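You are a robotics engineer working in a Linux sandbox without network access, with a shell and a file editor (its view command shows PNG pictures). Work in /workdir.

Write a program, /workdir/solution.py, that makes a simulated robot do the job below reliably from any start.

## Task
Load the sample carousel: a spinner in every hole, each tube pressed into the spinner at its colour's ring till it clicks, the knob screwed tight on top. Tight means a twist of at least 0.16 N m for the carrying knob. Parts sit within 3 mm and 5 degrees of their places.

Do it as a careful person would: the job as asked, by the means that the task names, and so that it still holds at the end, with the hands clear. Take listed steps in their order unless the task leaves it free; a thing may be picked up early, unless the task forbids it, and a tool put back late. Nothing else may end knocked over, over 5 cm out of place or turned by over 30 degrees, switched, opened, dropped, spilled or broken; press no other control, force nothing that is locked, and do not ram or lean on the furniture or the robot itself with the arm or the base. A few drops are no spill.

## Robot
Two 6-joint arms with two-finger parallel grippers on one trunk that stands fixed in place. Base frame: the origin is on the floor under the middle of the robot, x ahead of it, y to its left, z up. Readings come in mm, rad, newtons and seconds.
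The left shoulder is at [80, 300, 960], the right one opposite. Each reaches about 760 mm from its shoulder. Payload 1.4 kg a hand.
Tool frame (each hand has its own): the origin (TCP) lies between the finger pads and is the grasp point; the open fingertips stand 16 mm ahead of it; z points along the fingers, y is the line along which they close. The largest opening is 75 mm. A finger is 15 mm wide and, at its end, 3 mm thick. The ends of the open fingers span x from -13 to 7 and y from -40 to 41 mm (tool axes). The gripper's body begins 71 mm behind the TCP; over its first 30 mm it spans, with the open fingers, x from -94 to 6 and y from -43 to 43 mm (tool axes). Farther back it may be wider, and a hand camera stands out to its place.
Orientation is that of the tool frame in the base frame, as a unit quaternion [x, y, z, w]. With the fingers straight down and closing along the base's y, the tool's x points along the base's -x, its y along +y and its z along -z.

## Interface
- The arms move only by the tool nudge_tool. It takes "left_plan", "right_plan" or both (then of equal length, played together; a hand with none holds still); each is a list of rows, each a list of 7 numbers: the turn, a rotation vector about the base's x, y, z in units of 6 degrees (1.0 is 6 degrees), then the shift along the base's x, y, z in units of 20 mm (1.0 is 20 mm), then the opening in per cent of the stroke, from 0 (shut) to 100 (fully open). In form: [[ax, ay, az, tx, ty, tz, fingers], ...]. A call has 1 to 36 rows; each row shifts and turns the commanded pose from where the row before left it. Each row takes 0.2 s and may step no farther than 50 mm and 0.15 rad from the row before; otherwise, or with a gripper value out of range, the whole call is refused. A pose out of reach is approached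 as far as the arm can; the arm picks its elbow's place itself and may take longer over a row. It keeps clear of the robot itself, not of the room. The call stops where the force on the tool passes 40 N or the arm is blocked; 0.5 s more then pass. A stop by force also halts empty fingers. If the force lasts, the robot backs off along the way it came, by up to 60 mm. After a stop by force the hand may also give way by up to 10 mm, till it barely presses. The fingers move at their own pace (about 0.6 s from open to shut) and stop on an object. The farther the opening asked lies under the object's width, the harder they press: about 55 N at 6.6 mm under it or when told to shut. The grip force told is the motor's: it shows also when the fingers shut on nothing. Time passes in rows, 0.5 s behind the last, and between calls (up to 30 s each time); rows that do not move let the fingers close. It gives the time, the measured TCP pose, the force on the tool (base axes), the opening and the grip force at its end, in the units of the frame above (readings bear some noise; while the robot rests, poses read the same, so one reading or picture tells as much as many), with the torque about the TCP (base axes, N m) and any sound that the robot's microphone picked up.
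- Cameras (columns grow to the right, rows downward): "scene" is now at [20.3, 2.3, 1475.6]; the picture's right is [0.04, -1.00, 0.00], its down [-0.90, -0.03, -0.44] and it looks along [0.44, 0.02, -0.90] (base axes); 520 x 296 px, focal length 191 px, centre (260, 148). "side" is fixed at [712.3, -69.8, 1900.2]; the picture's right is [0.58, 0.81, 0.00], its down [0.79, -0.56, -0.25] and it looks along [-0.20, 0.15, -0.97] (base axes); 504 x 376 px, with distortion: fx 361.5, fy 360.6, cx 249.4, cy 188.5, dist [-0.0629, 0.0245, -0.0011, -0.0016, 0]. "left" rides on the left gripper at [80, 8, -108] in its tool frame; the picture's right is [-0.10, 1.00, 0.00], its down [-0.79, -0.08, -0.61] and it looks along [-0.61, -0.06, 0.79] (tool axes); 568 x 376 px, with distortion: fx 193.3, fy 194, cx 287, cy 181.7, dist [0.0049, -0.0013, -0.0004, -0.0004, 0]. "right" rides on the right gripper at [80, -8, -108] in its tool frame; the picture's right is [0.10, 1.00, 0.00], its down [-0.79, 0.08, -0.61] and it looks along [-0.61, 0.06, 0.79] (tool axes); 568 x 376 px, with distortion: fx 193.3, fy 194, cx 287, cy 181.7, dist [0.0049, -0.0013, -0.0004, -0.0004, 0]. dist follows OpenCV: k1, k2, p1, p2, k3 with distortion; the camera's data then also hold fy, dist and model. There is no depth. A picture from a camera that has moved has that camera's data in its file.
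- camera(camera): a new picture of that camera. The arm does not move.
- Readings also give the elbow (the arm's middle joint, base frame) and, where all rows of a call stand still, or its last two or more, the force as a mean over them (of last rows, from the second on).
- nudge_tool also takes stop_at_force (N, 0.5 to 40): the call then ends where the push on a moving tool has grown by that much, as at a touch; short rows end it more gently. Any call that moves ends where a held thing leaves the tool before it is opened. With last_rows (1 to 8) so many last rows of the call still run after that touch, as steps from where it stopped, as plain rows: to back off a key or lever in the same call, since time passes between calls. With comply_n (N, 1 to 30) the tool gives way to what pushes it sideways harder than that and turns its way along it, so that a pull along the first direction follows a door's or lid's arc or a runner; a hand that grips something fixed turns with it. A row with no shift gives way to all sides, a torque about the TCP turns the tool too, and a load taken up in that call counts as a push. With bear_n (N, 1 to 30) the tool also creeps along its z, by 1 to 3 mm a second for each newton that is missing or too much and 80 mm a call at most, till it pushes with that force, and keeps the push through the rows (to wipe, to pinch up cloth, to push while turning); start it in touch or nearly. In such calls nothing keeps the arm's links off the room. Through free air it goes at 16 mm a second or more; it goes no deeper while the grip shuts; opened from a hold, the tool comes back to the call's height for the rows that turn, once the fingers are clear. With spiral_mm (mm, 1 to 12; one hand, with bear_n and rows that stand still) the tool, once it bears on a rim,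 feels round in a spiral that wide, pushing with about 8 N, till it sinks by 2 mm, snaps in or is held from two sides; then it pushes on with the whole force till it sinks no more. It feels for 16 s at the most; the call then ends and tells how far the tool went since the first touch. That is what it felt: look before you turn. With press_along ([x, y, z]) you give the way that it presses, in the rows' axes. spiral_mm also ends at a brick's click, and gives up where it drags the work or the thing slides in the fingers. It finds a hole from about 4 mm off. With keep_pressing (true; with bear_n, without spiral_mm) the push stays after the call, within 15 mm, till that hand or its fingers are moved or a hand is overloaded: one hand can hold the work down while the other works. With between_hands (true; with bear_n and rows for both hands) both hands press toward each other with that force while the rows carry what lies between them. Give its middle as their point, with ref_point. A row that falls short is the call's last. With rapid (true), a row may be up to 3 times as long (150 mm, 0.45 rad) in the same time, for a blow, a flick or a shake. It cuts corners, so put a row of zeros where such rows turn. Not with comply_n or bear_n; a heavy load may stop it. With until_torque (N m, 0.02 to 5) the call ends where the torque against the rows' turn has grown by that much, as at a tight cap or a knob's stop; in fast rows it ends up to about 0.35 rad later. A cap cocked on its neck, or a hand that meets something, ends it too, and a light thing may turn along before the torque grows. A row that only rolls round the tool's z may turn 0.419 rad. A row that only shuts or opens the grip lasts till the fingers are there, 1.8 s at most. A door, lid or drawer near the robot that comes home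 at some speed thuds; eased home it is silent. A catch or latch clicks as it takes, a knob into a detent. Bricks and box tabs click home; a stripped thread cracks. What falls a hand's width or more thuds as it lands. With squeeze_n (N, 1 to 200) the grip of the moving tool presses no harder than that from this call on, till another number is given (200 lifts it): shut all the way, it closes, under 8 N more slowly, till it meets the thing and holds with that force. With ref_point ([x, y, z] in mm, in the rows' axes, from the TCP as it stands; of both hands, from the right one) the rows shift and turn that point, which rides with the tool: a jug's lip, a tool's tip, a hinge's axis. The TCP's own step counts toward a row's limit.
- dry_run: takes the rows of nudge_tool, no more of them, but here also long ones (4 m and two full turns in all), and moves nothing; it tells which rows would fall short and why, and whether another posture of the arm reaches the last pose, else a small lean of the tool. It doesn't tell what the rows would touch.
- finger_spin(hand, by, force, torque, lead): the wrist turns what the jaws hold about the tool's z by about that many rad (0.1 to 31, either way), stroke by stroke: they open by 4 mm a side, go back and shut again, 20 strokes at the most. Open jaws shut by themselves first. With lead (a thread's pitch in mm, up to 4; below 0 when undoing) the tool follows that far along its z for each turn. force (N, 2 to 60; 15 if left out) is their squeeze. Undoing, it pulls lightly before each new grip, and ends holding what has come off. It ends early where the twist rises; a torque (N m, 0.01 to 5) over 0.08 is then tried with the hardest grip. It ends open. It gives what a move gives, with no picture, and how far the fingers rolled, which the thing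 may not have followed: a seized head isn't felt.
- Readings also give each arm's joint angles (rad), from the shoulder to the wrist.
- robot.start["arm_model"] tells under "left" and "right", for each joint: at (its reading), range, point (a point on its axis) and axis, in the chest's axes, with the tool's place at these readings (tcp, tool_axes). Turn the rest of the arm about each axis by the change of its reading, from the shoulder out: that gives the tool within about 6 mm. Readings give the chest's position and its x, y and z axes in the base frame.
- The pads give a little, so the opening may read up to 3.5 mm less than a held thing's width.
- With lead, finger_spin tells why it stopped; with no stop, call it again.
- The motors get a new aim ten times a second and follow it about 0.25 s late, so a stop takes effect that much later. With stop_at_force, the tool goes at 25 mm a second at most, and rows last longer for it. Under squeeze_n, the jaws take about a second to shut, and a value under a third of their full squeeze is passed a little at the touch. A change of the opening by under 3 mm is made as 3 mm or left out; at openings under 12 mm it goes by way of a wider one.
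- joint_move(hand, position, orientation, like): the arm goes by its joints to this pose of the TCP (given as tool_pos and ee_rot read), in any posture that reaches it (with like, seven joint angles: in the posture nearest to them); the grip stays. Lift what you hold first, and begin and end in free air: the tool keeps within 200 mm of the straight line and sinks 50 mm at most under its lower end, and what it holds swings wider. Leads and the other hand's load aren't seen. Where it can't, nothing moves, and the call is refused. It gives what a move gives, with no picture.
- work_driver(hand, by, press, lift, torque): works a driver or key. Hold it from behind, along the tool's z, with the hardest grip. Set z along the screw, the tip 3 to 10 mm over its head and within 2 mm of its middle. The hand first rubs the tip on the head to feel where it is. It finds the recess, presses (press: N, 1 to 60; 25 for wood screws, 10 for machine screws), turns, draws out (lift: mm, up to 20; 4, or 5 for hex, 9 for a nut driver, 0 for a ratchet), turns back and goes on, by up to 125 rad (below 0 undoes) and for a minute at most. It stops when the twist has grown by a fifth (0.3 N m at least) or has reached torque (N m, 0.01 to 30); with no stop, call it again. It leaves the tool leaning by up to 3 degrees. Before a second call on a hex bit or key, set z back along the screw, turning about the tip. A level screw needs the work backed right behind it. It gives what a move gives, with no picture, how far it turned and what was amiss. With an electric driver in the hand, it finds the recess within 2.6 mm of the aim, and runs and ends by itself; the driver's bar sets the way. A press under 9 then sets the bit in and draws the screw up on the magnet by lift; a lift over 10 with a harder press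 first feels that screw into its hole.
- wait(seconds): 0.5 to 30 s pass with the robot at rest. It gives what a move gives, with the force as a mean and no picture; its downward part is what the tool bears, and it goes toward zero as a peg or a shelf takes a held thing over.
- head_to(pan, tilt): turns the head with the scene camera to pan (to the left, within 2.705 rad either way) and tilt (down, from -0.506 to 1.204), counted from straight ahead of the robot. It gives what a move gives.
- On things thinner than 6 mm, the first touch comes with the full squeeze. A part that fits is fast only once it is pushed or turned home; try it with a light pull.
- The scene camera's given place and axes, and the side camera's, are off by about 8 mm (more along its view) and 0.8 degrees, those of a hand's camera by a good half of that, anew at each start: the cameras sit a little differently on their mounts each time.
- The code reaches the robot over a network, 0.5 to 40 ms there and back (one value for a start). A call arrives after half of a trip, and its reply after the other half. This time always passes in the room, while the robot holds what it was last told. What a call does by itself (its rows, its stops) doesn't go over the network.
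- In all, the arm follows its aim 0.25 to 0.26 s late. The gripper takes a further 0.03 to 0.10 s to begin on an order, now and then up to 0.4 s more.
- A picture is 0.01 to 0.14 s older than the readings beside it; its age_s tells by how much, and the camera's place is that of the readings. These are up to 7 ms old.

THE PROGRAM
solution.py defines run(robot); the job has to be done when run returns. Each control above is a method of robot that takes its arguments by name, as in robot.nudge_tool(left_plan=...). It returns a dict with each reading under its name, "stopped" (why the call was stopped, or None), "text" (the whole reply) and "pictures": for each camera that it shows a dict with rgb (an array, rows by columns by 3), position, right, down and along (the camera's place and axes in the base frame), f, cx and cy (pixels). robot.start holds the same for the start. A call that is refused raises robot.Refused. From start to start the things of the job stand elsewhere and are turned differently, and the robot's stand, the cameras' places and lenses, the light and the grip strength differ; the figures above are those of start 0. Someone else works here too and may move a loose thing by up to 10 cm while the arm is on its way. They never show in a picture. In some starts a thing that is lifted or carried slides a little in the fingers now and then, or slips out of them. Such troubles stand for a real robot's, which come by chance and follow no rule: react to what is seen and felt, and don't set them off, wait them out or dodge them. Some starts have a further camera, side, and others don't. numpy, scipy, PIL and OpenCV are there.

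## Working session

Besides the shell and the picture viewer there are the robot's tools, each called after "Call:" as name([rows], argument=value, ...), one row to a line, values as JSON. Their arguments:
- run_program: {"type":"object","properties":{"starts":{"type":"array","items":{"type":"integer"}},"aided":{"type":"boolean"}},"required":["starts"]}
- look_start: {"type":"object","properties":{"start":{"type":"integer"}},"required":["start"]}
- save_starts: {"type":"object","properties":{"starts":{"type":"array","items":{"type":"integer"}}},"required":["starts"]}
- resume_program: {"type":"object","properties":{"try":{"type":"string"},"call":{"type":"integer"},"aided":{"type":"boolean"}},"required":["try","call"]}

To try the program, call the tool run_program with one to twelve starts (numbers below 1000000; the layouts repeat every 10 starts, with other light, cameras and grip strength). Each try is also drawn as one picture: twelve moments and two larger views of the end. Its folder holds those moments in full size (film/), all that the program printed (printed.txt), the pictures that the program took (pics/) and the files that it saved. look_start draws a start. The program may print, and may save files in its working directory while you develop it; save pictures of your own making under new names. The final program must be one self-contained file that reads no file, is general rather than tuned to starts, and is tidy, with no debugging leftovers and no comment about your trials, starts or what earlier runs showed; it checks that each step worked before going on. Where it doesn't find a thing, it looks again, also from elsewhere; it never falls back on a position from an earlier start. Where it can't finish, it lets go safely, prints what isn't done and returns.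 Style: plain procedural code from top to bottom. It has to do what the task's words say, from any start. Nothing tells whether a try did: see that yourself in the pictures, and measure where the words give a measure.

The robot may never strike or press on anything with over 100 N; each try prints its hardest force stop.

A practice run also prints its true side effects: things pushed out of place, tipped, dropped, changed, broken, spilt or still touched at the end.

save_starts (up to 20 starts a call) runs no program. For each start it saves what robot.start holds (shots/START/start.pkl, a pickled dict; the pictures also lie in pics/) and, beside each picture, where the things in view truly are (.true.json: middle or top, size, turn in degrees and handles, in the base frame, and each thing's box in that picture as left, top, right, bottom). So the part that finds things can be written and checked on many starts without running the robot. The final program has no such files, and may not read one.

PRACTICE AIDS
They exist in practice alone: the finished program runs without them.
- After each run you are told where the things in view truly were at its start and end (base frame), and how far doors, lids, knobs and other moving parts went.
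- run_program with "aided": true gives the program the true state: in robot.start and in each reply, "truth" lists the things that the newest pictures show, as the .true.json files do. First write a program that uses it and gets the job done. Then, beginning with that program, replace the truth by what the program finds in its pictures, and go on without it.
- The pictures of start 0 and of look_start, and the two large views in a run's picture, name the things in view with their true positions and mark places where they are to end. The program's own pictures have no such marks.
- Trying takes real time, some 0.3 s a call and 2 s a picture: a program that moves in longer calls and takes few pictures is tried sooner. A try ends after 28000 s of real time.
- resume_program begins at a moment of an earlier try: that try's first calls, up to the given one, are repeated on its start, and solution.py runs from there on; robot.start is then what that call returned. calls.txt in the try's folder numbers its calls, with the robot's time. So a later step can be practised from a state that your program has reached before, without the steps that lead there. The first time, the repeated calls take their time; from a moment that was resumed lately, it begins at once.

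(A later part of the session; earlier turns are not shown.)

Call:
run_program(starts=[0,1,3,4,7,9], aided=true)

```text
start 0: the program ran to its end; ended at 1534 s after 516 calls; force stops 0; side effects: none; picture: runs/029_start0/film.png
truly, at the start (base frame, mm): sample carousel middle [583.0, 21.0, 839.0], turned -91.0 degrees; carousel spinner middle [498.0, 190.0, 783.0], turned 16.0 degrees; carousel spinner middle [484.0, 238.0, 783.0], turned 41.0 degrees; carousel spinner middle [470.0, 286.0, 783.0], turned 66.0 degrees; carousel spinner middle [457.0, 334.0, 783.0], turned 91.0 degrees; carousel spinner middle [549.0, 204.0, 783.0], turned 116.0 degrees; carousel spinner middle [536.0, 252.0, 783.0], turned 141.0 degrees; carousel spinner middle [522.0, 300.0, 783.0], turned 166.0 degrees; carousel spinner middle [509.0, 349.0, 783.0], turned -169.0 degrees; red-capped tube middle [479.0, -233.0, 836.0], turned 17.0 degrees; blue-capped tube middle [414.0, -200.0, 836.0], turned 17.0 degrees; yellow-capped tube middle [451.0, -137.0, 836.0], turned 17.0 degrees; green-capped tube middle [441.0, -296.0, 836.0], turned 17.0 degrees; white-capped tube middle [400.0, -153.0, 836.0], turned 17.0 degrees; purple-capped tube middle [464.0, -185.0, 836.0], turned 17.0 degrees; orange-capped tube middle [427.0, -248.0, 836.0], turned 17.0 degrees
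truly, at the end (base frame, mm): sample carousel middle [661.0, 54.0, 839.0], turned -85.0 degrees; carousel spinner middle [498.0, 190.0, 783.0], turned 16.0 degrees; carousel spinner middle [484.0, 238.0, 783.0], turned 41.0 degrees; carousel spinner middle [450.0, 50.0, 777.0], turned 150.0 degrees; carousel spinner middle [628.0, 118.0, 861.0], turned 54.0 degrees; carousel spinner middle [550.0, 204.0, 783.0], turned 116.0 degrees; carousel spinner middle [536.0, 252.0, 783.0], turned 141.0 degrees; carousel spinner middle [522.0, 300.0, 783.0], turned 166.0 degrees; carousel spinner middle [509.0, 349.0, 783.0], turned -169.0 degrees; red-capped tube middle [479.0, -233.0, 836.0], turned 17.0 degrees; blue-capped tube middle [414.0, -200.0, 836.0], turned 17.0 degrees; yellow-capped tube middle [451.0, -137.0, 836.0], turned 17.0 degrees; green-capped tube middle [441.0, -296.0, 836.0], turned 17.0 degrees; white-capped tube middle [400.0, -153.0, 836.0], turned 17.0 degrees; purple-capped tube middle [464.0, -185.0, 836.0], turned 17.0 degrees; orange-capped tube middle [427.0, -248.0, 836.0], turned 17.0 degrees
Stopped, as the spinner 7 got away and was not found. Not done: set a spinner at the red ring; set the blue tube in; press the blue tube home

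start 1: the program ran to its end; ended at 736 s after 311 calls; force stops 0; side effects: none; picture: runs/029_start1/film.png
truly, at the start (base frame, mm): sample carousel middle [629.0, 33.0, 839.0], turned -89.0 degrees; carousel spinner middle [531.0, 201.0, 783.0], turned 10.0 degrees; carousel spinner middle [522.0, 250.0, 783.0], turned 35.0 degrees; carousel spinner middle [513.0, 299.0, 783.0], turned 60.0 degrees; carousel spinner middle [505.0, 348.0, 783.0], turned 85.0 degrees; carousel spinner middle [584.0, 210.0, 783.0], turned 110.0 degrees; carousel spinner middle [576.0, 259.0, 783.0], turned 135.0 degrees; carousel spinner middle [567.0, 309.0, 783.0], turned 160.0 degrees; carousel spinner middle [558.0, 358.0, 783.0], turned -175.0 degrees; red-capped tube middle [505.0, -265.0, 836.0], turned 8.0 degrees; blue-capped tube middle [445.0, -224.0, 836.0], turned 8.0 degrees; yellow-capped tube middle [491.0, -166.0, 836.0], turned 8.0 degrees; green-capped tube middle [462.0, -323.0, 836.0], turned 13.0 degrees; white-capped tube middle [438.0, -174.0, 836.0], turned 8.0 degrees; purple-capped tube middle [499.0, -215.0, 836.0], turned 8.0 degrees; orange-capped tube middle [452.0, -274.0, 836.0], turned 15.0 degrees
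truly, at the end (base frame, mm): sample carousel middle [629.0, 33.0, 839.0], turned -89.0 degrees; carousel spinner middle [531.0, 201.0, 783.0], turned 10.0 degrees; carousel spinner middle [522.0, 250.0, 783.0], turned 35.0 degrees; carousel spinner middle [564.0, 4.0, 861.0], turned 18.0 degrees; carousel spinner middle [603.0, -34.0, 861.0], turned -140.0 degrees; carousel spinner middle [584.0, 210.0, 783.0], turned 110.0 degrees; carousel spinner middle [576.0, 259.0, 783.0], turned 135.0 degrees; carousel spinner middle [567.0, 309.0, 783.0], turned 160.0 degrees; carousel spinner middle [558.0, 358.0, 783.0], turned -175.0 degrees; red-capped tube middle [505.0, -265.0, 836.0], turned 8.0 degrees; blue-capped tube middle [445.0, -224.0, 836.0], turned 8.0 degrees; yellow-capped tube middle [491.0, -166.0, 836.0], turned 8.0 degrees; green-capped tube middle [462.0, -323.0, 836.0], turned 13.0 degrees; white-capped tube middle [438.0, -174.0, 836.0], turned 8.0 degrees; purple-capped tube middle [499.0, -214.0, 836.0], turned 8.0 degrees; orange-capped tube middle [603.0, -34.0, 847.0], turned -81.0 degrees
The carousel is loaded and its knob is tight.

start 3: the program ran to its end; ended at 726 s after 307 calls; force stops 0; side effects: none; picture: runs/029_start3/film.png
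truly, at the start (base frame, mm): sample carousel middle [571.0, 79.0, 839.0], turned -95.0 degrees; carousel spinner middle [393.0, 276.0, 783.0], turned -39.0 degrees; carousel spinner middle [424.0, 315.0, 783.0], turned -14.0 degrees; carousel spinner middle [456.0, 354.0, 783.0], turned 11.0 degrees; carousel spinner middle [487.0, 393.0, 783.0], turned 36.0 degrees; carousel spinner middle [435.0, 243.0, 783.0], turned 61.0 degrees; carousel spinner middle [466.0, 282.0, 783.0], turned 86.0 degrees; carousel spinner middle [498.0, 320.0, 783.0], turned 111.0 degrees; carousel spinner middle [529.0, 359.0, 783.0], turned 136.0 degrees; red-capped tube middle [517.0, -217.0, 836.0], turned -7.0 degrees; blue-capped tube middle [471.0, -162.0, 836.0], turned -7.0 degrees; yellow-capped tube middle [531.0, -118.0, 836.0], turned -7.0 degrees; green-capped tube middle [458.0, -260.0, 836.0], turned -7.0 degrees; white-capped tube middle [477.0, -112.0, 836.0], turned -7.0 degrees; purple-capped tube middle [523.0, -167.0, 836.0], turned -7.0 degrees; orange-capped tube middle [463.0, -211.0, 836.0], turned -7.0 degrees
truly, at the end (base frame, mm): sample carousel middle [571.0, 79.0, 839.0], turned -95.0 degrees; carousel spinner middle [537.0, 16.0, 861.0], turned -75.0 degrees; carousel spinner middle [502.0, 57.0, 861.0], turned -68.0 degrees; carousel spinner middle [456.0, 354.0, 783.0], turned 11.0 degrees; carousel spinner middle [487.0, 393.0, 783.0], turned 36.0 degrees; carousel spinner middle [435.0, 243.0, 783.0], turned 61.0 degrees; carousel spinner middle [466.0, 281.0, 783.0], turned 86.0 degrees; carousel spinner middle [498.0, 320.0, 783.0], turned 111.0 degrees; carousel spinner middle [529.0, 359.0, 783.0], turned 136.0 degrees; red-capped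 tube middle [517.0, -217.0, 836.0], turned -7.0 degrees; blue-capped tube middle [471.0, -162.0, 836.0], turned -7.0 degrees; yellow-capped tube middle [531.0, -118.0, 836.0], turned -7.0 degrees; green-capped tube middle [458.0, -260.0, 836.0], turned -7.0 degrees; white-capped tube middle [477.0, -112.0, 836.0], turned -7.0 degrees; purple-capped tube middle [523.0, -167.0, 836.0], turned -7.0 degrees; orange-capped tube middle [537.0, 16.0, 847.0], turned -165.0 degrees
The carousel is loaded and its knob is tight.

start 4: the program ran to its end; ended at 707 s after 305 calls; force stops 0; side effects: none; picture: runs/029_start4/film.png
truly, at the start (base frame, mm): sample carousel middle [616.0, 48.0, 839.0], turned -93.0 degrees; carousel spinner middle [511.0, 241.0, 783.0], turned 21.0 degrees; carousel spinner middle [493.0, 288.0, 783.0], turned 46.0 degrees; carousel spinner middle [475.0, 334.0, 783.0], turned 71.0 degrees; carousel spinner middle [457.0, 381.0, 783.0], turned 96.0 degrees; carousel spinner middle [561.0, 260.0, 783.0], turned 121.0 degrees; carousel spinner middle [543.0, 307.0, 783.0], turned 146.0 degrees; carousel spinner middle [526.0, 354.0, 783.0], turned 171.0 degrees; carousel spinner middle [508.0, 400.0, 783.0], turned -164.0 degrees; red-capped tube middle [521.0, -285.0, 836.0], turned 3.0 degrees; blue-capped tube middle [466.0, -238.0, 836.0], turned 3.0 degrees; yellow-capped tube middle [517.0, -185.0, 836.0], turned 3.0 degrees; green-capped tube middle [469.0, -338.0, 836.0], turned 3.0 degrees; white-capped tube middle [463.0, -188.0, 836.0], turned 3.0 degrees; purple-capped tube middle [517.0, -235.0, 836.0], turned 3.0 degrees; orange-capped tube middle [466.0, -288.0, 836.0], turned 3.0 degrees
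truly, at the end (base frame, mm): sample carousel middle [616.0, 48.0, 839.0], turned -93.0 degrees; carousel spinner middle [511.0, 241.0, 783.0], turned 21.0 degrees; carousel spinner middle [493.0, 288.0, 783.0], turned 46.0 degrees; carousel spinner middle [548.0, 25.0, 861.0], turned 72.0 degrees; carousel spinner middle [585.0, -16.0, 861.0], turned 14.0 degrees; carousel spinner middle [561.0, 260.0, 783.0], turned 121.0 degrees; carousel spinner middle [544.0, 307.0, 783.0], turned 146.0 degrees; carousel spinner middle [526.0, 354.0, 783.0], turned 171.0 degrees; carousel spinner middle [508.0, 400.0, 783.0], turned -164.0 degrees; red-capped tube middle [521.0, -285.0, 836.0], turned 3.0 degrees; blue-capped tube middle [466.0, -238.0, 836.0], turned 3.0 degrees; yellow-capped tube middle [517.0, -185.0, 836.0], turned 3.0 degrees; green-capped tube middle [469.0, -338.0, 836.0], turned 3.0 degrees; white-capped tube middle [463.0, -188.0, 836.0], turned 3.0 degrees; purple-capped tube middle [517.0, -235.0, 836.0], turned 3.0 degrees; orange-capped tube middle [585.0, -16.0, 847.0], turned -134.0 degrees
The carousel is loaded and its knob is tight.

start 7: the program ran to its end; ended at 846 s after 366 calls; force stops 0; side effects: none; picture: runs/029_start7/film.png
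truly, at the start (base frame, mm): sample carousel middle [589.0, 31.0, 839.0], turned -87.0 degrees; carousel spinner middle [425.0, 229.0, 783.0], turned -7.0 degrees; carousel spinner middle [431.0, 279.0, 783.0], turned 18.0 degrees; carousel spinner middle [437.0, 329.0, 783.0], turned 43.0 degrees; carousel spinner middle [443.0, 378.0, 783.0], turned 68.0 degrees; carousel spinner middle [479.0, 223.0, 783.0], turned 93.0 degrees; carousel spinner middle [485.0, 272.0, 783.0], turned 118.0 degrees; carousel spinner middle [491.0, 322.0, 783.0], turned 143.0 degrees; carousel spinner middle [497.0, 372.0, 783.0], turned 168.0 degrees; red-capped tube middle [518.0, -262.0, 836.0], turned 35.0 degrees; blue-capped tube middle [447.0, -251.0, 836.0], turned 35.0 degrees; yellow-capped tube middle [462.0, -179.0, 836.0], turned 35.0 degrees; green-capped tube middle [502.0, -334.0, 836.0], turned 35.0 degrees; white-capped tube middle [418.0, -210.0, 836.0], turned 35.0 degrees; purple-capped tube middle [489.0, -221.0, 836.0], turned 35.0 degrees; orange-capped tube middle [474.0, -293.0, 836.0], turned 35.0 degrees
truly, at the end (base frame, mm): sample carousel middle [589.0, 31.0, 839.0], turned -87.0 degrees; carousel spinner middle [565.0, -37.0, 861.0], turned 173.0 degrees; carousel spinner middle [524.0, 0.0, 861.0], turned -78.0 degrees; carousel spinner middle [437.0, 329.0, 783.0], turned 43.0 degrees; carousel spinner middle [443.0, 378.0, 783.0], turned 68.0 degrees; carousel spinner middle [479.0, 223.0, 783.0], turned 93.0 degrees; carousel spinner middle [485.0, 272.0, 783.0], turned 118.0 degrees; carousel spinner middle [491.0, 322.0, 783.0], turned 143.0 degrees; carousel spinner middle [497.0, 372.0, 783.0], turned 168.0 degrees; red-capped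 tube middle [518.0, -262.0, 836.0], turned 35.0 degrees; blue-capped tube middle [447.0, -251.0, 836.0], turned 35.0 degrees; yellow-capped tube middle [462.0, -179.0, 836.0], turned 35.0 degrees; green-capped tube middle [502.0, -334.0, 836.0], turned 35.0 degrees; white-capped tube middle [418.0, -210.0, 836.0], turned 35.0 degrees; purple-capped tube middle [489.0, -221.0, 836.0], turned 35.0 degrees; orange-capped tube middle [565.0, -37.0, 847.0], turned -27.0 degrees
The carousel is loaded and its knob is tight.

start 9: the program ran to its end; ended at 296 s after 108 calls; force stops 0; side effects: none; picture: runs/029_start9/film.png
truly, at the start (base frame, mm): sample carousel middle [364.0, 433.0, 839.0], turned -48.0 degrees; carousel spinner middle [216.0, 563.0, 783.0], turned 31.0 degrees; carousel spinner middle [190.0, 606.0, 783.0], turned 56.0 degrees; carousel spinner middle [164.0, 649.0, 783.0], turned 81.0 degrees; carousel spinner middle [138.0, 692.0, 783.0], turned 106.0 degrees; carousel spinner middle [262.0, 591.0, 783.0], turned 131.0 degrees; carousel spinner middle [236.0, 634.0, 783.0], turned 156.0 degrees; carousel spinner middle [211.0, 677.0, 783.0], turned -179.0 degrees; carousel spinner middle [185.0, 720.0, 783.0], turned -154.0 degrees; red-capped tube middle [496.0, 159.0, 836.0], turned 22.0 degrees; blue-capped tube middle [429.0, 184.0, 836.0], turned 22.0 degrees; yellow-capped tube middle [460.0, 251.0, 836.0], turned 22.0 degrees; green-capped tube middle [465.0, 92.0, 836.0], turned 22.0 degrees; white-capped tube middle [410.0, 231.0, 836.0], turned 22.0 degrees; purple-capped tube middle [477.0, 205.0, 836.0], turned 22.0 degrees; orange-capped tube middle [446.0, 138.0, 836.0], turned 22.0 degrees
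truly, at the end (base frame, mm): sample carousel middle [364.0, 433.0, 839.0], turned -48.0 degrees; carousel spinner middle [458.0, 283.0, 751.0], turned -69.0 degrees; carousel spinner middle [190.0, 606.0, 783.0], turned 56.0 degrees; carousel spinner middle [164.0, 649.0, 783.0], turned 81.0 degrees; carousel spinner middle [138.0, 692.0, 783.0], turned 106.0 degrees; carousel spinner middle [262.0, 591.0, 783.0], turned 131.0 degrees; carousel spinner middle [236.0, 634.0, 783.0], turned 156.0 degrees; carousel spinner middle [211.0, 677.0, 783.0], turned -179.0 degrees; carousel spinner middle [185.0, 720.0, 783.0], turned -154.0 degrees; red-capped tube middle [496.0, 159.0, 836.0], turned 22.0 degrees; blue-capped tube middle [429.0, 184.0, 836.0], turned 22.0 degrees; yellow-capped tube middle [460.0, 251.0, 836.0], turned 22.0 degrees; green-capped tube middle [465.0, 92.0, 836.0], turned 22.0 degrees; white-capped tube middle [410.0, 231.0, 836.0], turned 22.0 degrees; purple-capped tube middle [477.0, 205.0, 836.0], turned 22.0 degrees; orange-capped tube middle [446.0, 138.0, 836.0], turned 22.0 degrees
Stopped, as the spinner 5 lies where no hand can take it. Not done: set a spinner at the orange ring; set a spinner at the black ring; set the orange tube in; press the orange tube home
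```

```bash
cd /workdir && python build.py dev && wc -l src/*.py solution.py && ls runs | tail -8 && cat build.py && cat /tmp/c.sh
```

```text
2519 lines
    55 src/devhooks.py
   233 src/p1_base.py
   188 src/p2_model.py
   394 src/p3_vision.py
   286 src/p4_motion.py
    83 src/p5_search.py
   347 src/p6_look.py
   491 src/p7_handle.py
   138 src/p8_knob.py
   142 src/p8m_fallen.py
   162 src/p9_run.py
  2519 solution.py
  5038 total
028_start91
028_start96
029_start0
029_start1
029_start3
029_start4
029_start7
029_start9
"""build.py final | build.py <devscript.py>"""
import sys,glob
src=''.join(open(f).read() for f in sorted(glob.glob('/workdir/src/p*.py')))
if sys.argv[1]=='final':
    src=''.join(l for l in src.splitlines(True) if not l.rstrip().endswith('#DEV'))
else:
    src+=open('/workdir/src/devhooks.py').read()
    if sys.argv[1]!='dev': src+='\n\n'+open(sys.argv[1]).read()
src=src.replace('import cv2\n','import cv2\n',1)
compile(src,'solution.py','exec')
open('/workdir/solution.py','w').write(src);print(len(src.splitlines()),'lines')
# c.sh dir from to : compact log between calls
awk -v a=$2 -v b=$3 '{c=substr($1,2)+0} /^\[/ && c>=a && c<=b' runs/$1/log.txt | grep -v "stops so far: [0-9]*'\]$" | sed -E 's/ [0-9]+s\]/]/; s/S[1-8]:[0-9.]+\/[0-9]+ ?//g; s/ +/ /g' | cut -c1-${4:-190}
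```

```bash
cd /workdir && for d in runs/029_*; do echo == $d; grep -n -E "SETBACK|LAY DOWN|REST|DROP|not done|Not done|isn't" $d/log.txt | cut -c1-170 | head -14; tail -3 $d/printed.txt | cut -c1-250; done
```

```text
== runs/029_start0
72:[45 143s] DROP spinner 8 [488.28  -0.93 766.67]
74:[47 149s] SETBACK load_spinner (1,) dropped 
133:[77 242s] REST [  0.81 481.86   2.86 769.13   0.     0.     1.  ] [45. 42. 60.  0.]
134:[77 242s] REST [  0.14 521.86 258.86 797.82  -0.21   0.98   0.08] [ 0.  0.  0. 20.]
135:[77 242s] REST [  0.13 473.86 246.86 797.82  -0.41   0.91   0.08] [0. 0. 0. 7.]
136:[77 243s] REST [  0.1  541.86 190.86 797.82   0.21  -0.98   0.08] [0. 0. 0. 0.]
137:[77 243s] REST [  0.07 825.86 294.86 769.13   0.     0.     1.  ] [0. 0. 0. 0.]
192:[122 390s] DROP spinner 7 [490.15  54.07 791.05]
194:[124 396s] SETBACK load_spinner (0,) dropped 
253:[154 483s] REST [  0.9  449.34  55.06 768.31   0.     0.     1.  ] [0. 0. 0. 0.]
254:[154 483s] REST [  0.27 481.34 203.06 798.1   -0.31   0.95   0.08] [0. 0. 0. 0.]
255:[154 483s] REST [  0.15 853.34 275.06 752.61  -0.81   0.59   0.08] [20.  0.  0.  0.]
256:[154 483s] REST [  0.14 533.34 219.06 798.1   -0.21   0.98   0.08] [0. 0. 0. 0.]
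257:[154 484s] REST [  0.08 505.34 315.06 798.1   -0.31   0.95   0.08] [ 0. 10.  0. 17.]
Stopped, as the spinner 7 got away and was not found. Not done: set a spinner at the red ring; set the blue tube in; press the blue tube home
== runs/029_start1
72:[45 143s] DROP spinner 8 [446.16  36.59 765.15]
74:[47 149s] SETBACK load_spinner (6,) dropped 
135:[80 255s] REST [  1.03 433.66  45.38 751.5   -0.81  -0.59   0.08] [51.  0. 60.  0.]
191:[125 397s] DROP spinner 7 [443.27  20.21 769.07]
193:[127 403s] SETBACK load_spinner (7,) dropped 
252:[157 489s] REST [  0.88 442.56  14.82 767.12   0.     0.     1.  ] [51. 68. 66. 68.]
253:[157 489s] REST [  0.1  558.56 358.82 796.74   0.81   0.59   0.08] [0. 0. 0. 0.]
254:[157 489s] REST [  0.06 566.56 262.82 796.72   0.91   0.41   0.08] [0. 8. 0. 0.]
255:[157 490s] REST [  0.05 598.56 314.82 767.12   0.     0.     1.  ] [0. 0. 0. 0.]
256:[157 490s] REST [  0.03 526.56 214.82 796.72  -0.1    0.99   0.08] [ 0.  0.  0. 18.]
312:[203 649s] DROP orange tube [441.55  25.76 791.03]
314:[205 655s] SETBACK load_tube (6,) dropped 
374:[237 744s] REST [  0.07 623.09 -10.71 882.38  -0.74  -0.67   0.02] [5. 0. 0. 0.]
375:[237 744s] REST [  0.07 643.09  41.29 934.38   0.95  -0.31   0.02] [0. 0. 0. 0.]
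The carousel is loaded and its knob is tight.
== runs/029_start3
77:[49 147s] DROP spinner 5 [369.23   1.41 784.35]
79:[51 153s] SETBACK load_spinner (6,) dropped 
138:[81 240s] REST [  0.9  386.74 -28.32 750.15  -0.21   0.98   0.08] [0. 0. 0. 0.]
155:[95 305s] REST [  2.38 381.82 -23.07 750.15   0.41  -0.91   0.08] [50.  0. 57.  0. 65. 72. 55.  0.]
212:[140 450s] DROP spinner 6 [364.66  90.95 767.53]
214:[142 457s] SETBACK load_spinner (7,) dropped 
273:[172 551s] REST [  0.95 366.62  95.32 766.03   0.     0.     1.  ] [62. 48. 32. 68.]
274:[172 551s] REST [  0.11 130.62 343.32 750.33  -0.31  -0.95   0.08] [0. 0. 0. 0.]
275:[172 551s] REST [  0.09 522.62 355.32 795.55   0.86   0.5    0.08] [0. 9. 0. 0.]
276:[172 552s] REST [  0.08 478.62 387.32 795.53   0.81   0.59   0.08] [0. 6. 0. 0.]
277:[172 552s] REST [  0.08 610.62  95.32 886.53  -0.98   0.21   0.08] [0. 1. 0. 2.]
332:[216 692s] DROP orange tube [394.1  134.99 772.2 ]
334:[218 699s] SETBACK load_tube (6,) dropped 
396:[252 815s] REST [  0.47 362.05  38.58 745.85  -0.1   -0.99   0.02] [ 7. 28. 34. 24.]
The carousel is loaded and its knob is tight.
== runs/029_start4
74:[47 154s] SETBACK load_spinner (6,) the left arm stopped: stopped in row 27 (left hand): the held thing left the tool; the commanded pose is now the measured one 
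144:[79 251s] REST [  0.88 424.01  72.67 767.64   0.     0.     1.  ] [29. 61. 53. 78.]
145:[79 251s] REST [  0.14 496.01 244.67 797.16  -0.31   0.95   0.08] [0. 0. 0. 0.]
146:[79 251s] REST [  0.11 500.01 388.67 797.16   0.59   0.81   0.08] [0. 6. 0. 3.]
147:[79 251s] REST [  0.1  528.01 296.67 797.16   0.81   0.59   0.08] [0. 0. 0. 0.]
148:[79 252s] REST [  0.09 512.01 348.67 797.16   0.74   0.67   0.08] [0. 0. 0. 2.]
201:[121 385s] DROP spinner 7 [405.88  97.28 779.47]
203:[123 390s] SETBACK load_spinner (7,) dropped 
262:[154 474s] REST [  1.28 407.15 109.68 751.2    0.5   -0.86   0.08] [44. 66. 49. 59.]
326:[206 639s] DROP orange tube [461.56  10.27 790.43]
328:[208 645s] SETBACK load_tube (6,) dropped 
388:[241 741s] REST [  0.16 354.8   60.29 747.41  -0.91   0.41   0.02] [ 0. 30.  0. 29.]
389:[241 742s] REST [  0.11 566.8  -31.71 882.86   0.98  -0.21   0.02] [0. 0. 0. 0.]
390:[241 742s] REST [   0.04  550.8  -359.71  747.41    0.67    0.74    0.02] [0. 0. 0. 0.]
The carousel is loaded and its knob is tight.
== runs/029_start7
110:[60 192s] DROP spinner 5 [427.7  103.66 786.79]
112:[62 198s] SETBACK load_spinner (6,) dropped 
173:[95 298s] REST [  1.54 413.97 105.2  754.47  -0.98   0.21   0.08] [ 0. 68. 45. 54.]
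184:[104 325s] SETBACK load_spinner (6,) the spinner 5 is not where it was 
252:[138 432s] REST [  1.59 414.31 100.63 753.03  -0.95   0.31   0.08] [ 0. 70. 44. 56.]
316:[190 585s] DROP spinner 6 [441.16  83.14 776.64]
318:[192 592s] SETBACK load_spinner (7,) dropped 
377:[223 684s] REST [  1.08 436.87  99.37 766.01   0.     0.     1.  ] [ 0. 67. 61. 59.]
378:[223 684s] REST [  0.14 488.87 223.37 795.38   0.67   0.74   0.08] [0. 0. 0. 0.]
379:[223 684s] REST [  0.12 444.87 431.37 750.31  -0.41  -0.91   0.08] [ 0.  4.  0. 11.]
380:[223 684s] REST [  0.12 448.87 371.37 795.36  -0.1    0.99   0.08] [0. 0. 0. 0.]
381:[223 684s] REST [  0.1  532.87 415.37 750.31   0.67  -0.74   0.08] [0. 0. 0. 0.]
446:[275 847s] DROP orange tube [425.04  37.41 789.3 ]
448:[277 853s] SETBACK load_tube (6,) dropped 
The carousel is loaded and its knob is tight.
== runs/029_start9
84:[59 206s] DROP spinner 5 [315.65 257.33 789.12]
86:[61 213s] SETBACK load_spinner (6,) dropped 
145:[91 312s] REST [  0.16 141.46 675.99 796.43   0.59  -0.81   0.08] [0. 8. 0. 8.]
146:[91 312s] REST [  0.12 205.46 667.99 796.43   0.67   0.74   0.08] [ 0. 10.  0.  5.]
147:[91 312s] REST [  0.1  189.46 707.99 796.43   0.98  -0.21   0.08] [0. 0. 0. 5.]
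148:[91 312s] REST [  0.05 457.46 271.99 750.04  -0.95   0.31   0.08] [17.  0.  0.  0.]
149:[91 312s] REST [  0.03 237.46 623.99 796.43   0.31   0.95   0.08] [ 0.  0.  0. 11.]
166:[105 374s] REST [  0.7  479.24 288.4  750.04  -0.95  -0.31   0.08] [18.  0.  0.  0. 33.  0.  0.  0.]
167:[105 374s] REST [  0.34 159.24 644.4  795.69  -0.59   0.81   0.08] [0. 3. 0. 5. 0. 9. 0. 0.]
168:[105 374s] REST [  0.34 139.24 680.4  795.67   0.59  -0.81   0.08] [0. 7. 0. 9. 8. 2. 0. 3.]
169:[105 374s] REST [  0.28 215.24 672.4  795.69   0.74   0.67   0.08] [ 0. 10.  0.  0.  0.  0.  0.  0.]
170:[105 375s] REST [  0.18 235.24 628.4  795.69   0.41   0.91   0.08] [ 0.  0.  0.  0. 11.  0.  0.  8.]
174:[107 383s] SETBACK load_spinner (6,) the spinner 5 lies where no hand can take it 
186:[107 383s] SETBACK load_spinner (6,) the spinner 5 lies where no hand can take it 
Stopped, as the spinner 5 lies where no hand can take it. Not done: set a spinner at the orange ring; set a spinner at the black ring; set the orange tube in; press the orange tube home
```

```bash
cd /workdir && cp -r src src_bak7 && cat src/p1_base.py src/p2_model.py
```

```text
"""Load the sample carousel: spinners, then tubes, then the carrying knob.

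The parts' shapes are known; their places, the arms' reading errors and the hand cameras'
mounts are estimated together by fitting the shapes' edges to the pictures. Lengths are in
mm and angles in rad.
"""
from contextlib import suppress
from copy import copy
from types import SimpleNamespace

import cv2
import numpy as np
from scipy.optimize import linear_sum_assignment
from scipy.spatial import ConvexHull
from scipy.spatial.distance import cdist
from scipy.spatial.transform import Rotation

DEG = np.pi / 180
UP = np.array([0.0, 0.0, 1.0])
HANDS = ("left", "right")
JOINTS = [0, 1, 3, 4, 5, 6]
OPEN = 75.0

# ---------------------------------------------------------------- shapes

BENCH_Z = 740.0
PLATE_Z, POST_Z, STUD_Z = 136.0, 188.0, 198.0
HOLE_CIRCLE = 72.0
SPINNER_LEN, STEM_LEN = 74.0, 52.0
TUBE_LEN, COLLAR_FOOT, COLLAR_TOP = 181.0, 142.0, 158.0
KNOB_LEN = 30.0
RACK_FLOOR = 6.0

BENCH, WALL, GRIPPER = (135, 160, 178), (175, 178, 172), (48, 48, 48)
PLATE, BLACK = (195, 200, 208), (12, 12, 14)
COLOURS = {"red": (170, 40, 38), "blue": (42, 75, 150), "yellow": (215, 180, 50),
           "green": (55, 120, 58), "white": (215, 215, 210), "purple": (100, 55, 135),
           "orange": (215, 110, 45), "black": (42, 42, 42)}
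HOLES = [HOLE_CIRCLE * np.array([np.cos(k * np.pi / 4), -np.sin(k * np.pi / 4)]) for k in range(8)]
SLOTS = [np.array([x, y]) for y in (-26.5, 26.5) for x in (-75.0, -25.0, 25.0, 75.0)]


def cylinder(z0, z1, radius, side, top=None, at=(0, 0), trust=1.0):
    """An upright cylinder; trust is the weight of its edges in a fit."""
    return np.array([*at, z0, z1, radius, *side, *(top or side), trust], float)


CYLINDERS = {
    "carousel": [cylinder(0, 6, 100, (125, 135, 140), (140, 142, 140), trust=0),
                 cylinder(6, POST_Z, 26, BLACK, trust=0),
                 cylinder(POST_Z, STUD_Z, 4, (150, 150, 145), trust=0.5),
                 cylinder(PLATE_Z - 12, PLATE_Z, 104, (175, 180, 190), PLATE)]
    + [cylinder(PLATE_Z, PLATE_Z + 0.02, 20, c, at=h) for c, h in zip(COLOURS.values(), HOLES)]
    + [cylinder(PLATE_Z, PLATE_Z + 0.04, 12, (160, 165, 170), at=h, trust=0) for h in HOLES],
    "spinner rack": [cylinder(45, 45.02, 9.5, (60, 42, 22), at=p, trust=0) for p in SLOTS],
    "tube rack": [cylinder(60, 60.02, 3.2, (120, 125, 122), at=p, trust=0) for p in SLOTS],
    "spinner": [cylinder(0, STEM_LEN, 8.5, (85, 115, 55)),
                cylinder(STEM_LEN - 0.5, 59, 12.1, (55, 65, 40)),
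                cylinder(59, 69, 11.8, (30, 30, 32)),
                cylinder(69, SPINNER_LEN, 12.5, (135, 142, 128), (152, 158, 145)),
                cylinder(SPINNER_LEN, SPINNER_LEN + 0.02, 4, (95, 100, 92), trust=0.3)],
    "knob": [cylinder(0, 15, 11, (25, 25, 27)), cylinder(15, 28.3, 17.1, (28, 28, 30)),
             cylinder(28.3, KNOB_LEN, 16.3, (32, 32, 33))],
}
for name, colour in COLOURS.items():
    CYLINDERS[name + " tube"] = [cylinder(COLLAR_FOOT, COLLAR_TOP, 5.7, colour),
                                 cylinder(172, 178, 3.2, colour), cylinder(178, TUBE_LEN, 4, colour)]
GLASS_RADIUS = 2.5

# Lower end, upper end and radius of the cylinders that enclose each body.
CYLINDERS_FOR_CLEARANCE = {
    "carousel": [(0, 7, 101), (0, POST_Z, 26), (POST_Z, STUD_Z, 4), (PLATE_Z - 12, PLATE_Z, 104)],
    "spinner": [(0, STEM_LEN, 8.7), (STEM_LEN, SPINNER_LEN, 12.5)],
    "knob": [(0, 15, 11), (15, KNOB_LEN, 18)],
    **{name + " tube": [(0, TUBE_LEN, 4), (COLLAR_FOOT, COLLAR_TOP, 6)] for name in COLOURS}}

# Half length, half width, height, side colour and top colour of each rack's block.
BLOCKS = {"spinner rack": (100, 50, 45, (98, 68, 36), (128, 90, 48)),
          "tube rack": (95, 46, 60, (160, 162, 157), (192, 195, 188))}

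# A finger's corners: tool x, distance outside its pad, tool z.
FINGER = np.array([(x, t * side, z) for x, t, z in (
    (7, 2.7, 14.5), (-6, 2.7, 14.5), (7, 21, -46), (7, 23, -62), (-90, 21, -52), (-90, 23, -62))
    for side in (0, 1)], float)
# The edges of a finger that its hand's camera sees: two ends and the side that is open.
FINGER_OUTLINE = [((-5.6, -0.07, 14.24), (-41, 1.58, -26), (0, -1, 0)),
                  ((7, 2.71, 14.24), (7, 6.31, -6), (0, 1, 0)),
                  ((7, 6.88, -11), (7, 21.39, -46), (0, 1, 0)),
                  ((-5.6, -0.07, 14.24), (7, 0, 14.24), (0, 0, 1))]

# Balls (x, y, z, radius, in the tool frame) that fill a finger and the rest of the hand.
FINGER_BALLS = np.array([
    (5, 1.5, 13.5, 2), (4.5, 2, 6, 2.5), (4, 3, -2, 3), (3.5, 3.5, -10, 3.5), (2, 5, -19, 5),
    (0, 7.5, -30, 7), (-2, 10, -42, 10), (-3, 11, -58, 12), (-4, 1.5, 13.5, 2), (-12, 2.5, 3, 3.5),
    (-23, 4, -10, 5), (-18, 6, -24, 6), (-37, 7, -26, 8), (-24, 10, -44, 11), (-54, 10, -42, 11),
    (-79, 11, -56, 13)])
BODY_BALLS = np.array(
    [(x, y, -78, 22) for x in (-15, -44, -72) for y in (-24, 24)]
    + [(x, y, -74, 14) for x in (-6, -81) for y in (-34, 0, 34)]
    + [(-44, 0, -110, 34), (-44, 0, -140, 36), (-44, 0, -170, 42)]
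    + [(x, 0, -119, 7) for x in (0, 20, 40, 58)], float)
CAMERA_BALL = np.array([88.0, 8.0, -119.0, 21.0])
# Balls that fill an arm: the two of its nodes between which each lies, how far along, and its radius.
ARM_BALLS = np.array([(1, 0, 0.2, 42), (1, 0, 0.4, 42), (1, 3, 0, 48), (1, 3, 0.2, 42), (1, 3, 0.4, 36), (1, 3, 0.6, 36),
                      (1, 3, 0.8, 36), (1, 3, 1, 40), (2, 3, 0, 48), (2, 3, 0.25, 40), (2, 3, 0.5, 36), (4, 5, 0.65, 52)])
# The radius and colour of the arm from each node to the next.
ARM_LINKS = ((36, WALL), (45, GRIPPER), (32, WALL), (36, GRIPPER), (36, GRIPPER))


# ---------------------------------------------------------------- geometry

def turn(vector):
    """The rotation matrices of rotation vectors."""
    vector = np.asarray(vector, float)
    return Rotation.from_rotvec(vector.reshape(-1, 3)).as_matrix().reshape(*vector.shape, 3)


def turn_between(a, b):
    """The rotation vectors, in the base frame, that take the axes a to the axes b."""
    return Rotation.from_matrix(b @ np.swapaxes(a, -1, -2)).as_rotvec()


def apply(matrix, vector):
    return (matrix @ np.asarray(vector, float)[..., None])[..., 0]


def nearest_rotation(matrix):
    u, _, v = np.linalg.svd(np.asarray(matrix, float))
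    return u @ v


def length_of(vector):
    return np.linalg.norm(vector, axis=-1)


def unit(vector):
    return vector / (length_of(vector)[..., None] + 1e-12)


def wrap(angle):
    return (angle + np.pi) % (2 * np.pi) - np.pi


def bearing(vector):
    return np.arctan2(vector[..., 1], vector[..., 0])


def level(azimuth):
    return np.stack([np.cos(azimuth), np.sin(azimuth), np.zeros_like(azimuth)], -1)


def combinations(*values):
    return [grid.ravel() for grid in np.meshgrid(*values, indexing="ij")]


def tool_axes(azimuth, tilt, roll=0.0):
    """Fingers tilted from straight down toward azimuth; without roll they close along a level line."""
    return (turn(np.multiply.outer(azimuth, UP)) @ turn(np.multiply.outer(tilt, [0, -1, 0]))
            @ np.diag([-1.0, 1.0, -1.0]) @ turn(np.multiply.outer(roll, UP)))


def spins(axes, point):
    """Twists (columns) of unit turns about axes (rows) through a point or points."""
    return np.hstack([axes, np.cross(point, axes)]).T


def shifts(axes):
    return np.hstack([np.zeros_like(axes), axes]).T


# ---------------------------------------------------------------- arms

UPPER_ARM, FOREARM, WRIST_LINK, STRAIGHT_ELBOW = 264.0, 252.25, 74.0, 0.2402
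WRIST_CENTRE = np.array([-44.0, 0.0, -166.4])


def read_arm(start, hand):
    model = start["arm_model"][hand]
    chest = np.array(start["chest axes"], float).T
    origin = np.array(start["chest position"], float)
    low, high = np.array(model["range"], float)[JOINTS].T
    low[2] = STRAIGHT_ELBOW + 0.2
    return SimpleNamespace(
        home=np.array(model["at"], float)[JOINTS], low=low, high=high,
        points=np.array(model["point"], float)[JOINTS] @ chest.T + origin,
        axes=unit(np.array(model["axis"], float)[JOINTS] @ chest.T),
        tcp=chest @ model["tcp"] + origin,
        frame=nearest_rotation(chest @ np.array(model["tool_axes"], float).T))


def forward(arm, q):
    """The TCP, the tool's axes, and each joint's axis and point at joint angles q."""
    steps = turn(arm.axes * (q - arm.home)[..., None])
    rot, shift = np.eye(3), np.zeros(3)
    axes, points = np.empty((*q.shape, 3)), np.empty((*q.shape, 3))
    for j in range(6):
        axes[..., j, :], points[..., j, :] = rot @ arm.axes[j], rot @ arm.points[j] + shift
        rot = rot @ steps[..., j, :, :]
        shift = points[..., j, :] - rot @ arm.points[j]
    return rot @ arm.tcp + shift, rot @ arm.frame, axes, points


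def inverse(arm, tcp, rot):
    """The joint angles for tool poses; the elbow is straight where a pose is out of reach."""
    wrist = tcp + rot @ WRIST_CENTRE - arm.points[0]
    shoulder, side = arm.points[1] - arm.points[0], np.sign(arm.axes[0, 2])
    swing = bearing(wrist)
    local = turn(np.multiply.outer(-swing, UP)) @ rot
    x, z = local[..., 0], local[..., 2]
    pitch = np.arctan2(z[..., 0], z[..., 2]) % (2 * np.pi)
    plain = np.stack([np.cos(pitch), 0 * pitch, -np.sin(pitch)], -1)
    roll = np.arctan2((x * np.cross(z, plain)).sum(-1), (x * plain).sum(-1))
    out = length_of(wrist[..., :2]) - length_of(shoulder[:2]) - WRIST_LINK * np.sin(pitch)
    rise = wrist[..., 2] - shoulder[2] - WRIST_LINK * np.cos(pitch)
    bend = np.arccos(np.clip((out ** 2 + rise ** 2 - UPPER_ARM ** 2 - FOREARM ** 2)
                             / (2 * UPPER_ARM * FOREARM), -1, 1))
    lean = np.arctan2(out, rise) - np.arctan2(FOREARM * np.sin(bend), UPPER_ARM + FOREARM * np.cos(bend))
    elbow = bend + STRAIGHT_ELBOW
    return np.stack([side * swing, lean, elbow, pitch - lean - elbow,
                     np.pi / 2 - side * np.arcsin(z[..., 1]), side * roll], -1)


def arm_nodes(tcp, rot, axes, points):
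    """An arm's shoulder, elbow, the raised heel of its forearm, both wrist joints, and the top of the wrist's motor."""
    shoulder, elbow, wrist = np.moveaxis(points[..., 1:4, :], -2, 0)
    ahead, across, centre = unit(wrist - elbow), axes[..., 1, :], tcp + rot @ WRIST_CENTRE
    return np.stack([shoulder, elbow, elbow + 14 * ahead + 58 * np.cross(ahead, across), wrist, centre,
                     centre + 95 * np.cross(unit(centre - wrist), across)], -2)


def room_of(arm, q):
    """How far the joint that is nearest to an end of its range is from it."""
    return np.minimum(q - arm.low, arm.high - q).min(-1)


# ---------------------------------------------------------------- the estimate

# One arm's unknowns, with their prior spread.
ARM_PRIOR = {"base": [4, 4, 4], "zero": np.array([1, 1, 1, 1.5, 1.5, 2.5]) * DEG,
             "sag": np.array([0.5, 0.5, 0.5]) * DEG, "play": np.full(6, 0.1 * DEG),
             "wander": np.array([0.07, 0.1, 0.1, 0.15, 0.15, 0.25]) * DEG,
             "tip": [2, 2, 2], "mount turn": np.full(3, 0.4 * DEG), "mount shift": [3, 3, 6],
             "zoom": [0.008]}
STANDS = ("carousel", "spinner rack", "tube rack")
SPINNERS = [f"spinner {k + 1}" for k in range(8)]
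TUBES = [name + " tube" for name in COLOURS]
PARTS = SPINNERS + TUBES + ["knob"]
# How far a joint's command runs ahead of it while it moves down, and up, its range.
LAG = np.array([[-0.45, -1.75, -1.1, -1.4, -0.95, -0.95], [0.45, 1.25, 1.0, 1.2, 0.95, 0.95]]) * DEG
# How the shoulder's share of that grows with each 400 mm of reach beyond the first.
LAG_GROWTH = np.array([[0, -1.6, 0, 0, 0, 0], [0, 0.85, 0, 0, 0, 0]]) * DEG


def new_state(robot):
    start = robot.start
    s = SimpleNamespace(robot=robot, now=start, arms={}, index={}, found=set(), parts={}, walls=[],
                        clicked=False, doubted=set(), tried=[], haunts={}, resisted=0,
                        head=np.array(start["pictures"]["scene"]["position"], float))
    prior = {(hand, key): spread for hand in HANDS for key, spread in ARM_PRIOR.items()}
    prior["bench"] = [10]
    prior.update({name: [1, 1, 0.01] for name in STANDS})
    prior.update({name: [1, 1, 1, 0.01, 0.01] for name in PARTS})
    spreads = []
    for key, spread in prior.items():
        s.index[key] = np.arange(len(spread)) + len(spreads)
        spreads += list(spread)
    s.x, s.cov = np.zeros(len(spreads)), np.diag(np.square(spreads))
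    s.x[s.index["bench"]] = BENCH_Z
    for hand in HANDS:
        arm = s.arms[hand] = read_arm(start, hand)
        arm.q = np.array(start[hand + "_joint angles"], float)[JOINTS]
        arm.aim, arm.calls, arm.way = arm.q.copy(), np.inf, np.zeros(6)
        arm.lag, arm.local_lag = LAG.copy(), np.zeros((2, 6))
        arm.opening = arm.order = min(start[hand + "_opening"], OPEN)
        tcp, rot = forward(arm, arm.q)[:2]
        picture = start["pictures"][hand]
        arm.half_view = np.array(picture["rgb"].shape[1::-1]) / 2 / picture["f"]
        arm.eye = rot.T @ (picture["position"] - tcp)
        arm.eye_axes = rot.T @ nearest_rotation([picture[k] for k in ("right", "down", "along")]).T
    return s


def reset(s, key, values, spreads):
    """Forget what was known of some unknowns and give them a new mean and spread."""
    i = s.index[key]
    s.x[i] = values
    s.cov[i, :] = s.cov[:, i] = 0
    s.cov[i, i] = np.square(spreads)


def loosen(s, key, spreads):
    i = s.index[key]
    s.cov[i, i] += np.square(spreads)


def way_at(arm, q):
    """On which side of its backlash each joint lies (-1 to 1) once it has moved on to q."""
    return np.clip(arm.way + (q - arm.q) / (0.15 * DEG), -1, 1)


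def take_readings(s, reply):
    """Keep a reply's readings; the error of a joint that has moved is less well known."""
    s.now = reply
    s.clicked |= "snap" in str(reply.get("heard", ""))
    for hand, arm in s.arms.items():
        q = np.array(reply[hand + "_joint angles"], float)[JOINTS]
        step = q - arm.q
        arm.way, arm.q, arm.opening = way_at(arm, q), q, reply[hand + "_opening"]
        keep = np.exp(-np.abs(step) / (12 * DEG) - np.abs(step).max() / (40 * DEG) - 0.04 * (step != 0))
        i = s.index[hand, "wander"]
        s.x[i] *= keep
        s.cov[i, :] *= keep[:, None]
        s.cov[:, i] *= keep
        s.cov[i, i] += (1 - keep ** 2) * ARM_PRIOR["wander"] ** 2


def true_tool(s, hand, q=None):
    """Where the tool truly is at joint readings q: TCP, axes, joint axes, joint points, levers.

    The levers say how far the hand's weight hangs out from the shoulder, elbow and wrist.
    """
    arm = s.arms[hand]
    q = arm.q if q is None else q
    x = lambda key: s.x[s.index[hand, key]]
    tcp, _, axes, points = forward(arm, q)
    lever = -np.cross(axes, tcp[..., None, :] - points)[..., 1:4, 2] / [400, 400, 200]
    true = q + x("zero") + x("wander") - x("play") * way_at(arm, q)
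    true[..., 1:4] += x("sag") * lever
    tcp, rot, axes, points = forward(arm, true)
    return tcp + rot @ x("tip") + x("base"), rot, axes, points + x("base"), lever


def joints_for(s, hand, tcp, rot):
    """The joint readings at which the tool truly has these poses."""
    arm = s.arms[hand]
    q = inverse(arm, tcp, rot)
    for _ in range(3):
        read, read_axes = forward(arm, q)[:2]
        true, true_axes = true_tool(s, hand, q)[:2]
        q = inverse(arm, read + tcp - true, rot @ np.swapaxes(true_axes, -1, -2) @ read_axes)
    return q


def pose(s, name, known=None):
    """A body's origin, its axes, and its twist per unit of each unknown."""
    if known is not None and name in known:
        return known[name]
    twist = np.zeros((6, len(s.x)))
    if name in HANDS:
        origin, rot, axes, points, lever = true_tool(s, name)
        joints = spins(axes, points)
        for key, columns in (("base", shifts(np.eye(3))), ("zero", joints), ("wander", joints),
                             ("play", -joints * s.arms[name].way), ("sag", joints[:, 1:4] * lever),
                             ("tip", shifts(rot.T))):
            twist[:, s.index[name, key]] = columns
    elif name == "bench":
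        origin, rot = UP * s.x[s.index["bench"]], np.eye(3)
        twist[5, s.index["bench"]] = 1
    elif name in STANDS:
        x, y, yaw = s.x[s.index[name]]
        origin, rot = np.array([x, y, s.x[s.index["bench"][0]]]), turn(yaw * UP)
        twist[5, s.index["bench"]] = 1
        twist[:, s.index[name]] = np.hstack([shifts(np.eye(3)[:2]), spins(UP[None], origin)])
    else:
        part, x = s.parts[name], s.x[s.index[name]]
        origin, rot, twist = pose(s, part.on, known)
        seat = rot @ part.axes
        pivot = origin + rot @ part.at + seat @ x[:3]
        rot = turn(seat[:, :2] @ x[3:]) @ seat
        origin = pivot - part.pivot * rot[:, 2]
        twist = twist.copy()
        twist[:, s.index[name]] = np.hstack([shifts(seat.T), spins(seat.T[:2], pivot)])
    if known is not None:
        known[name] = origin, rot, twist
    return origin, rot, twist


def seat_part(s, name, on, at, spreads, pivot=0.0, axes=np.eye(3), slot=None):
    """Say that a part rests on a body, with the point `pivot` up its axis at `at` there."""
    s.parts[name] = SimpleNamespace(on=on, at=np.array(at, float), axes=axes, pivot=pivot, slot=slot, fallen=False)
    reset(s, name, 0, spreads)


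def point_on(s, name, height=0.0, at=(0, 0)):
    origin, rot, _ = pose(s, name)
    return origin + rot @ [*at, height]


def yaw_of(s, stand):
    return s.x[s.index[stand][2]]


def kind_of(name):
    return "spinner" if name in SPINNERS else name


def root_of(s, name):
    """The stand or hand that carries a body; a loose part is its own root."""
    while name in s.parts and s.parts[name].on != "bench":
        name = s.parts[name].on
    return name


def bodies(s):
    """The stands that have been found, and the parts whose places are known."""
    return s.found | {name for name in s.parts if root_of(s, name) in (*s.found, *HANDS, *s.parts)}


def carried_by(s, root):
    """A body, if it has been found, with all the parts that it carries."""
    return [name for name in sorted(bodies(s)) if root_of(s, name) == root]


def other(hand):
    return HANDS[1 - HANDS.index(hand)]


def copy_of(s):
    """A copy of the state whose estimate can be changed freely."""
    return SimpleNamespace(**{**vars(s), "x": s.x.copy(), "cov": s.cov.copy(), "found": set(s.found),
                              "parts": dict(s.parts), "arms": {hand: copy(arm) for hand, arm in s.arms.items()}})
```

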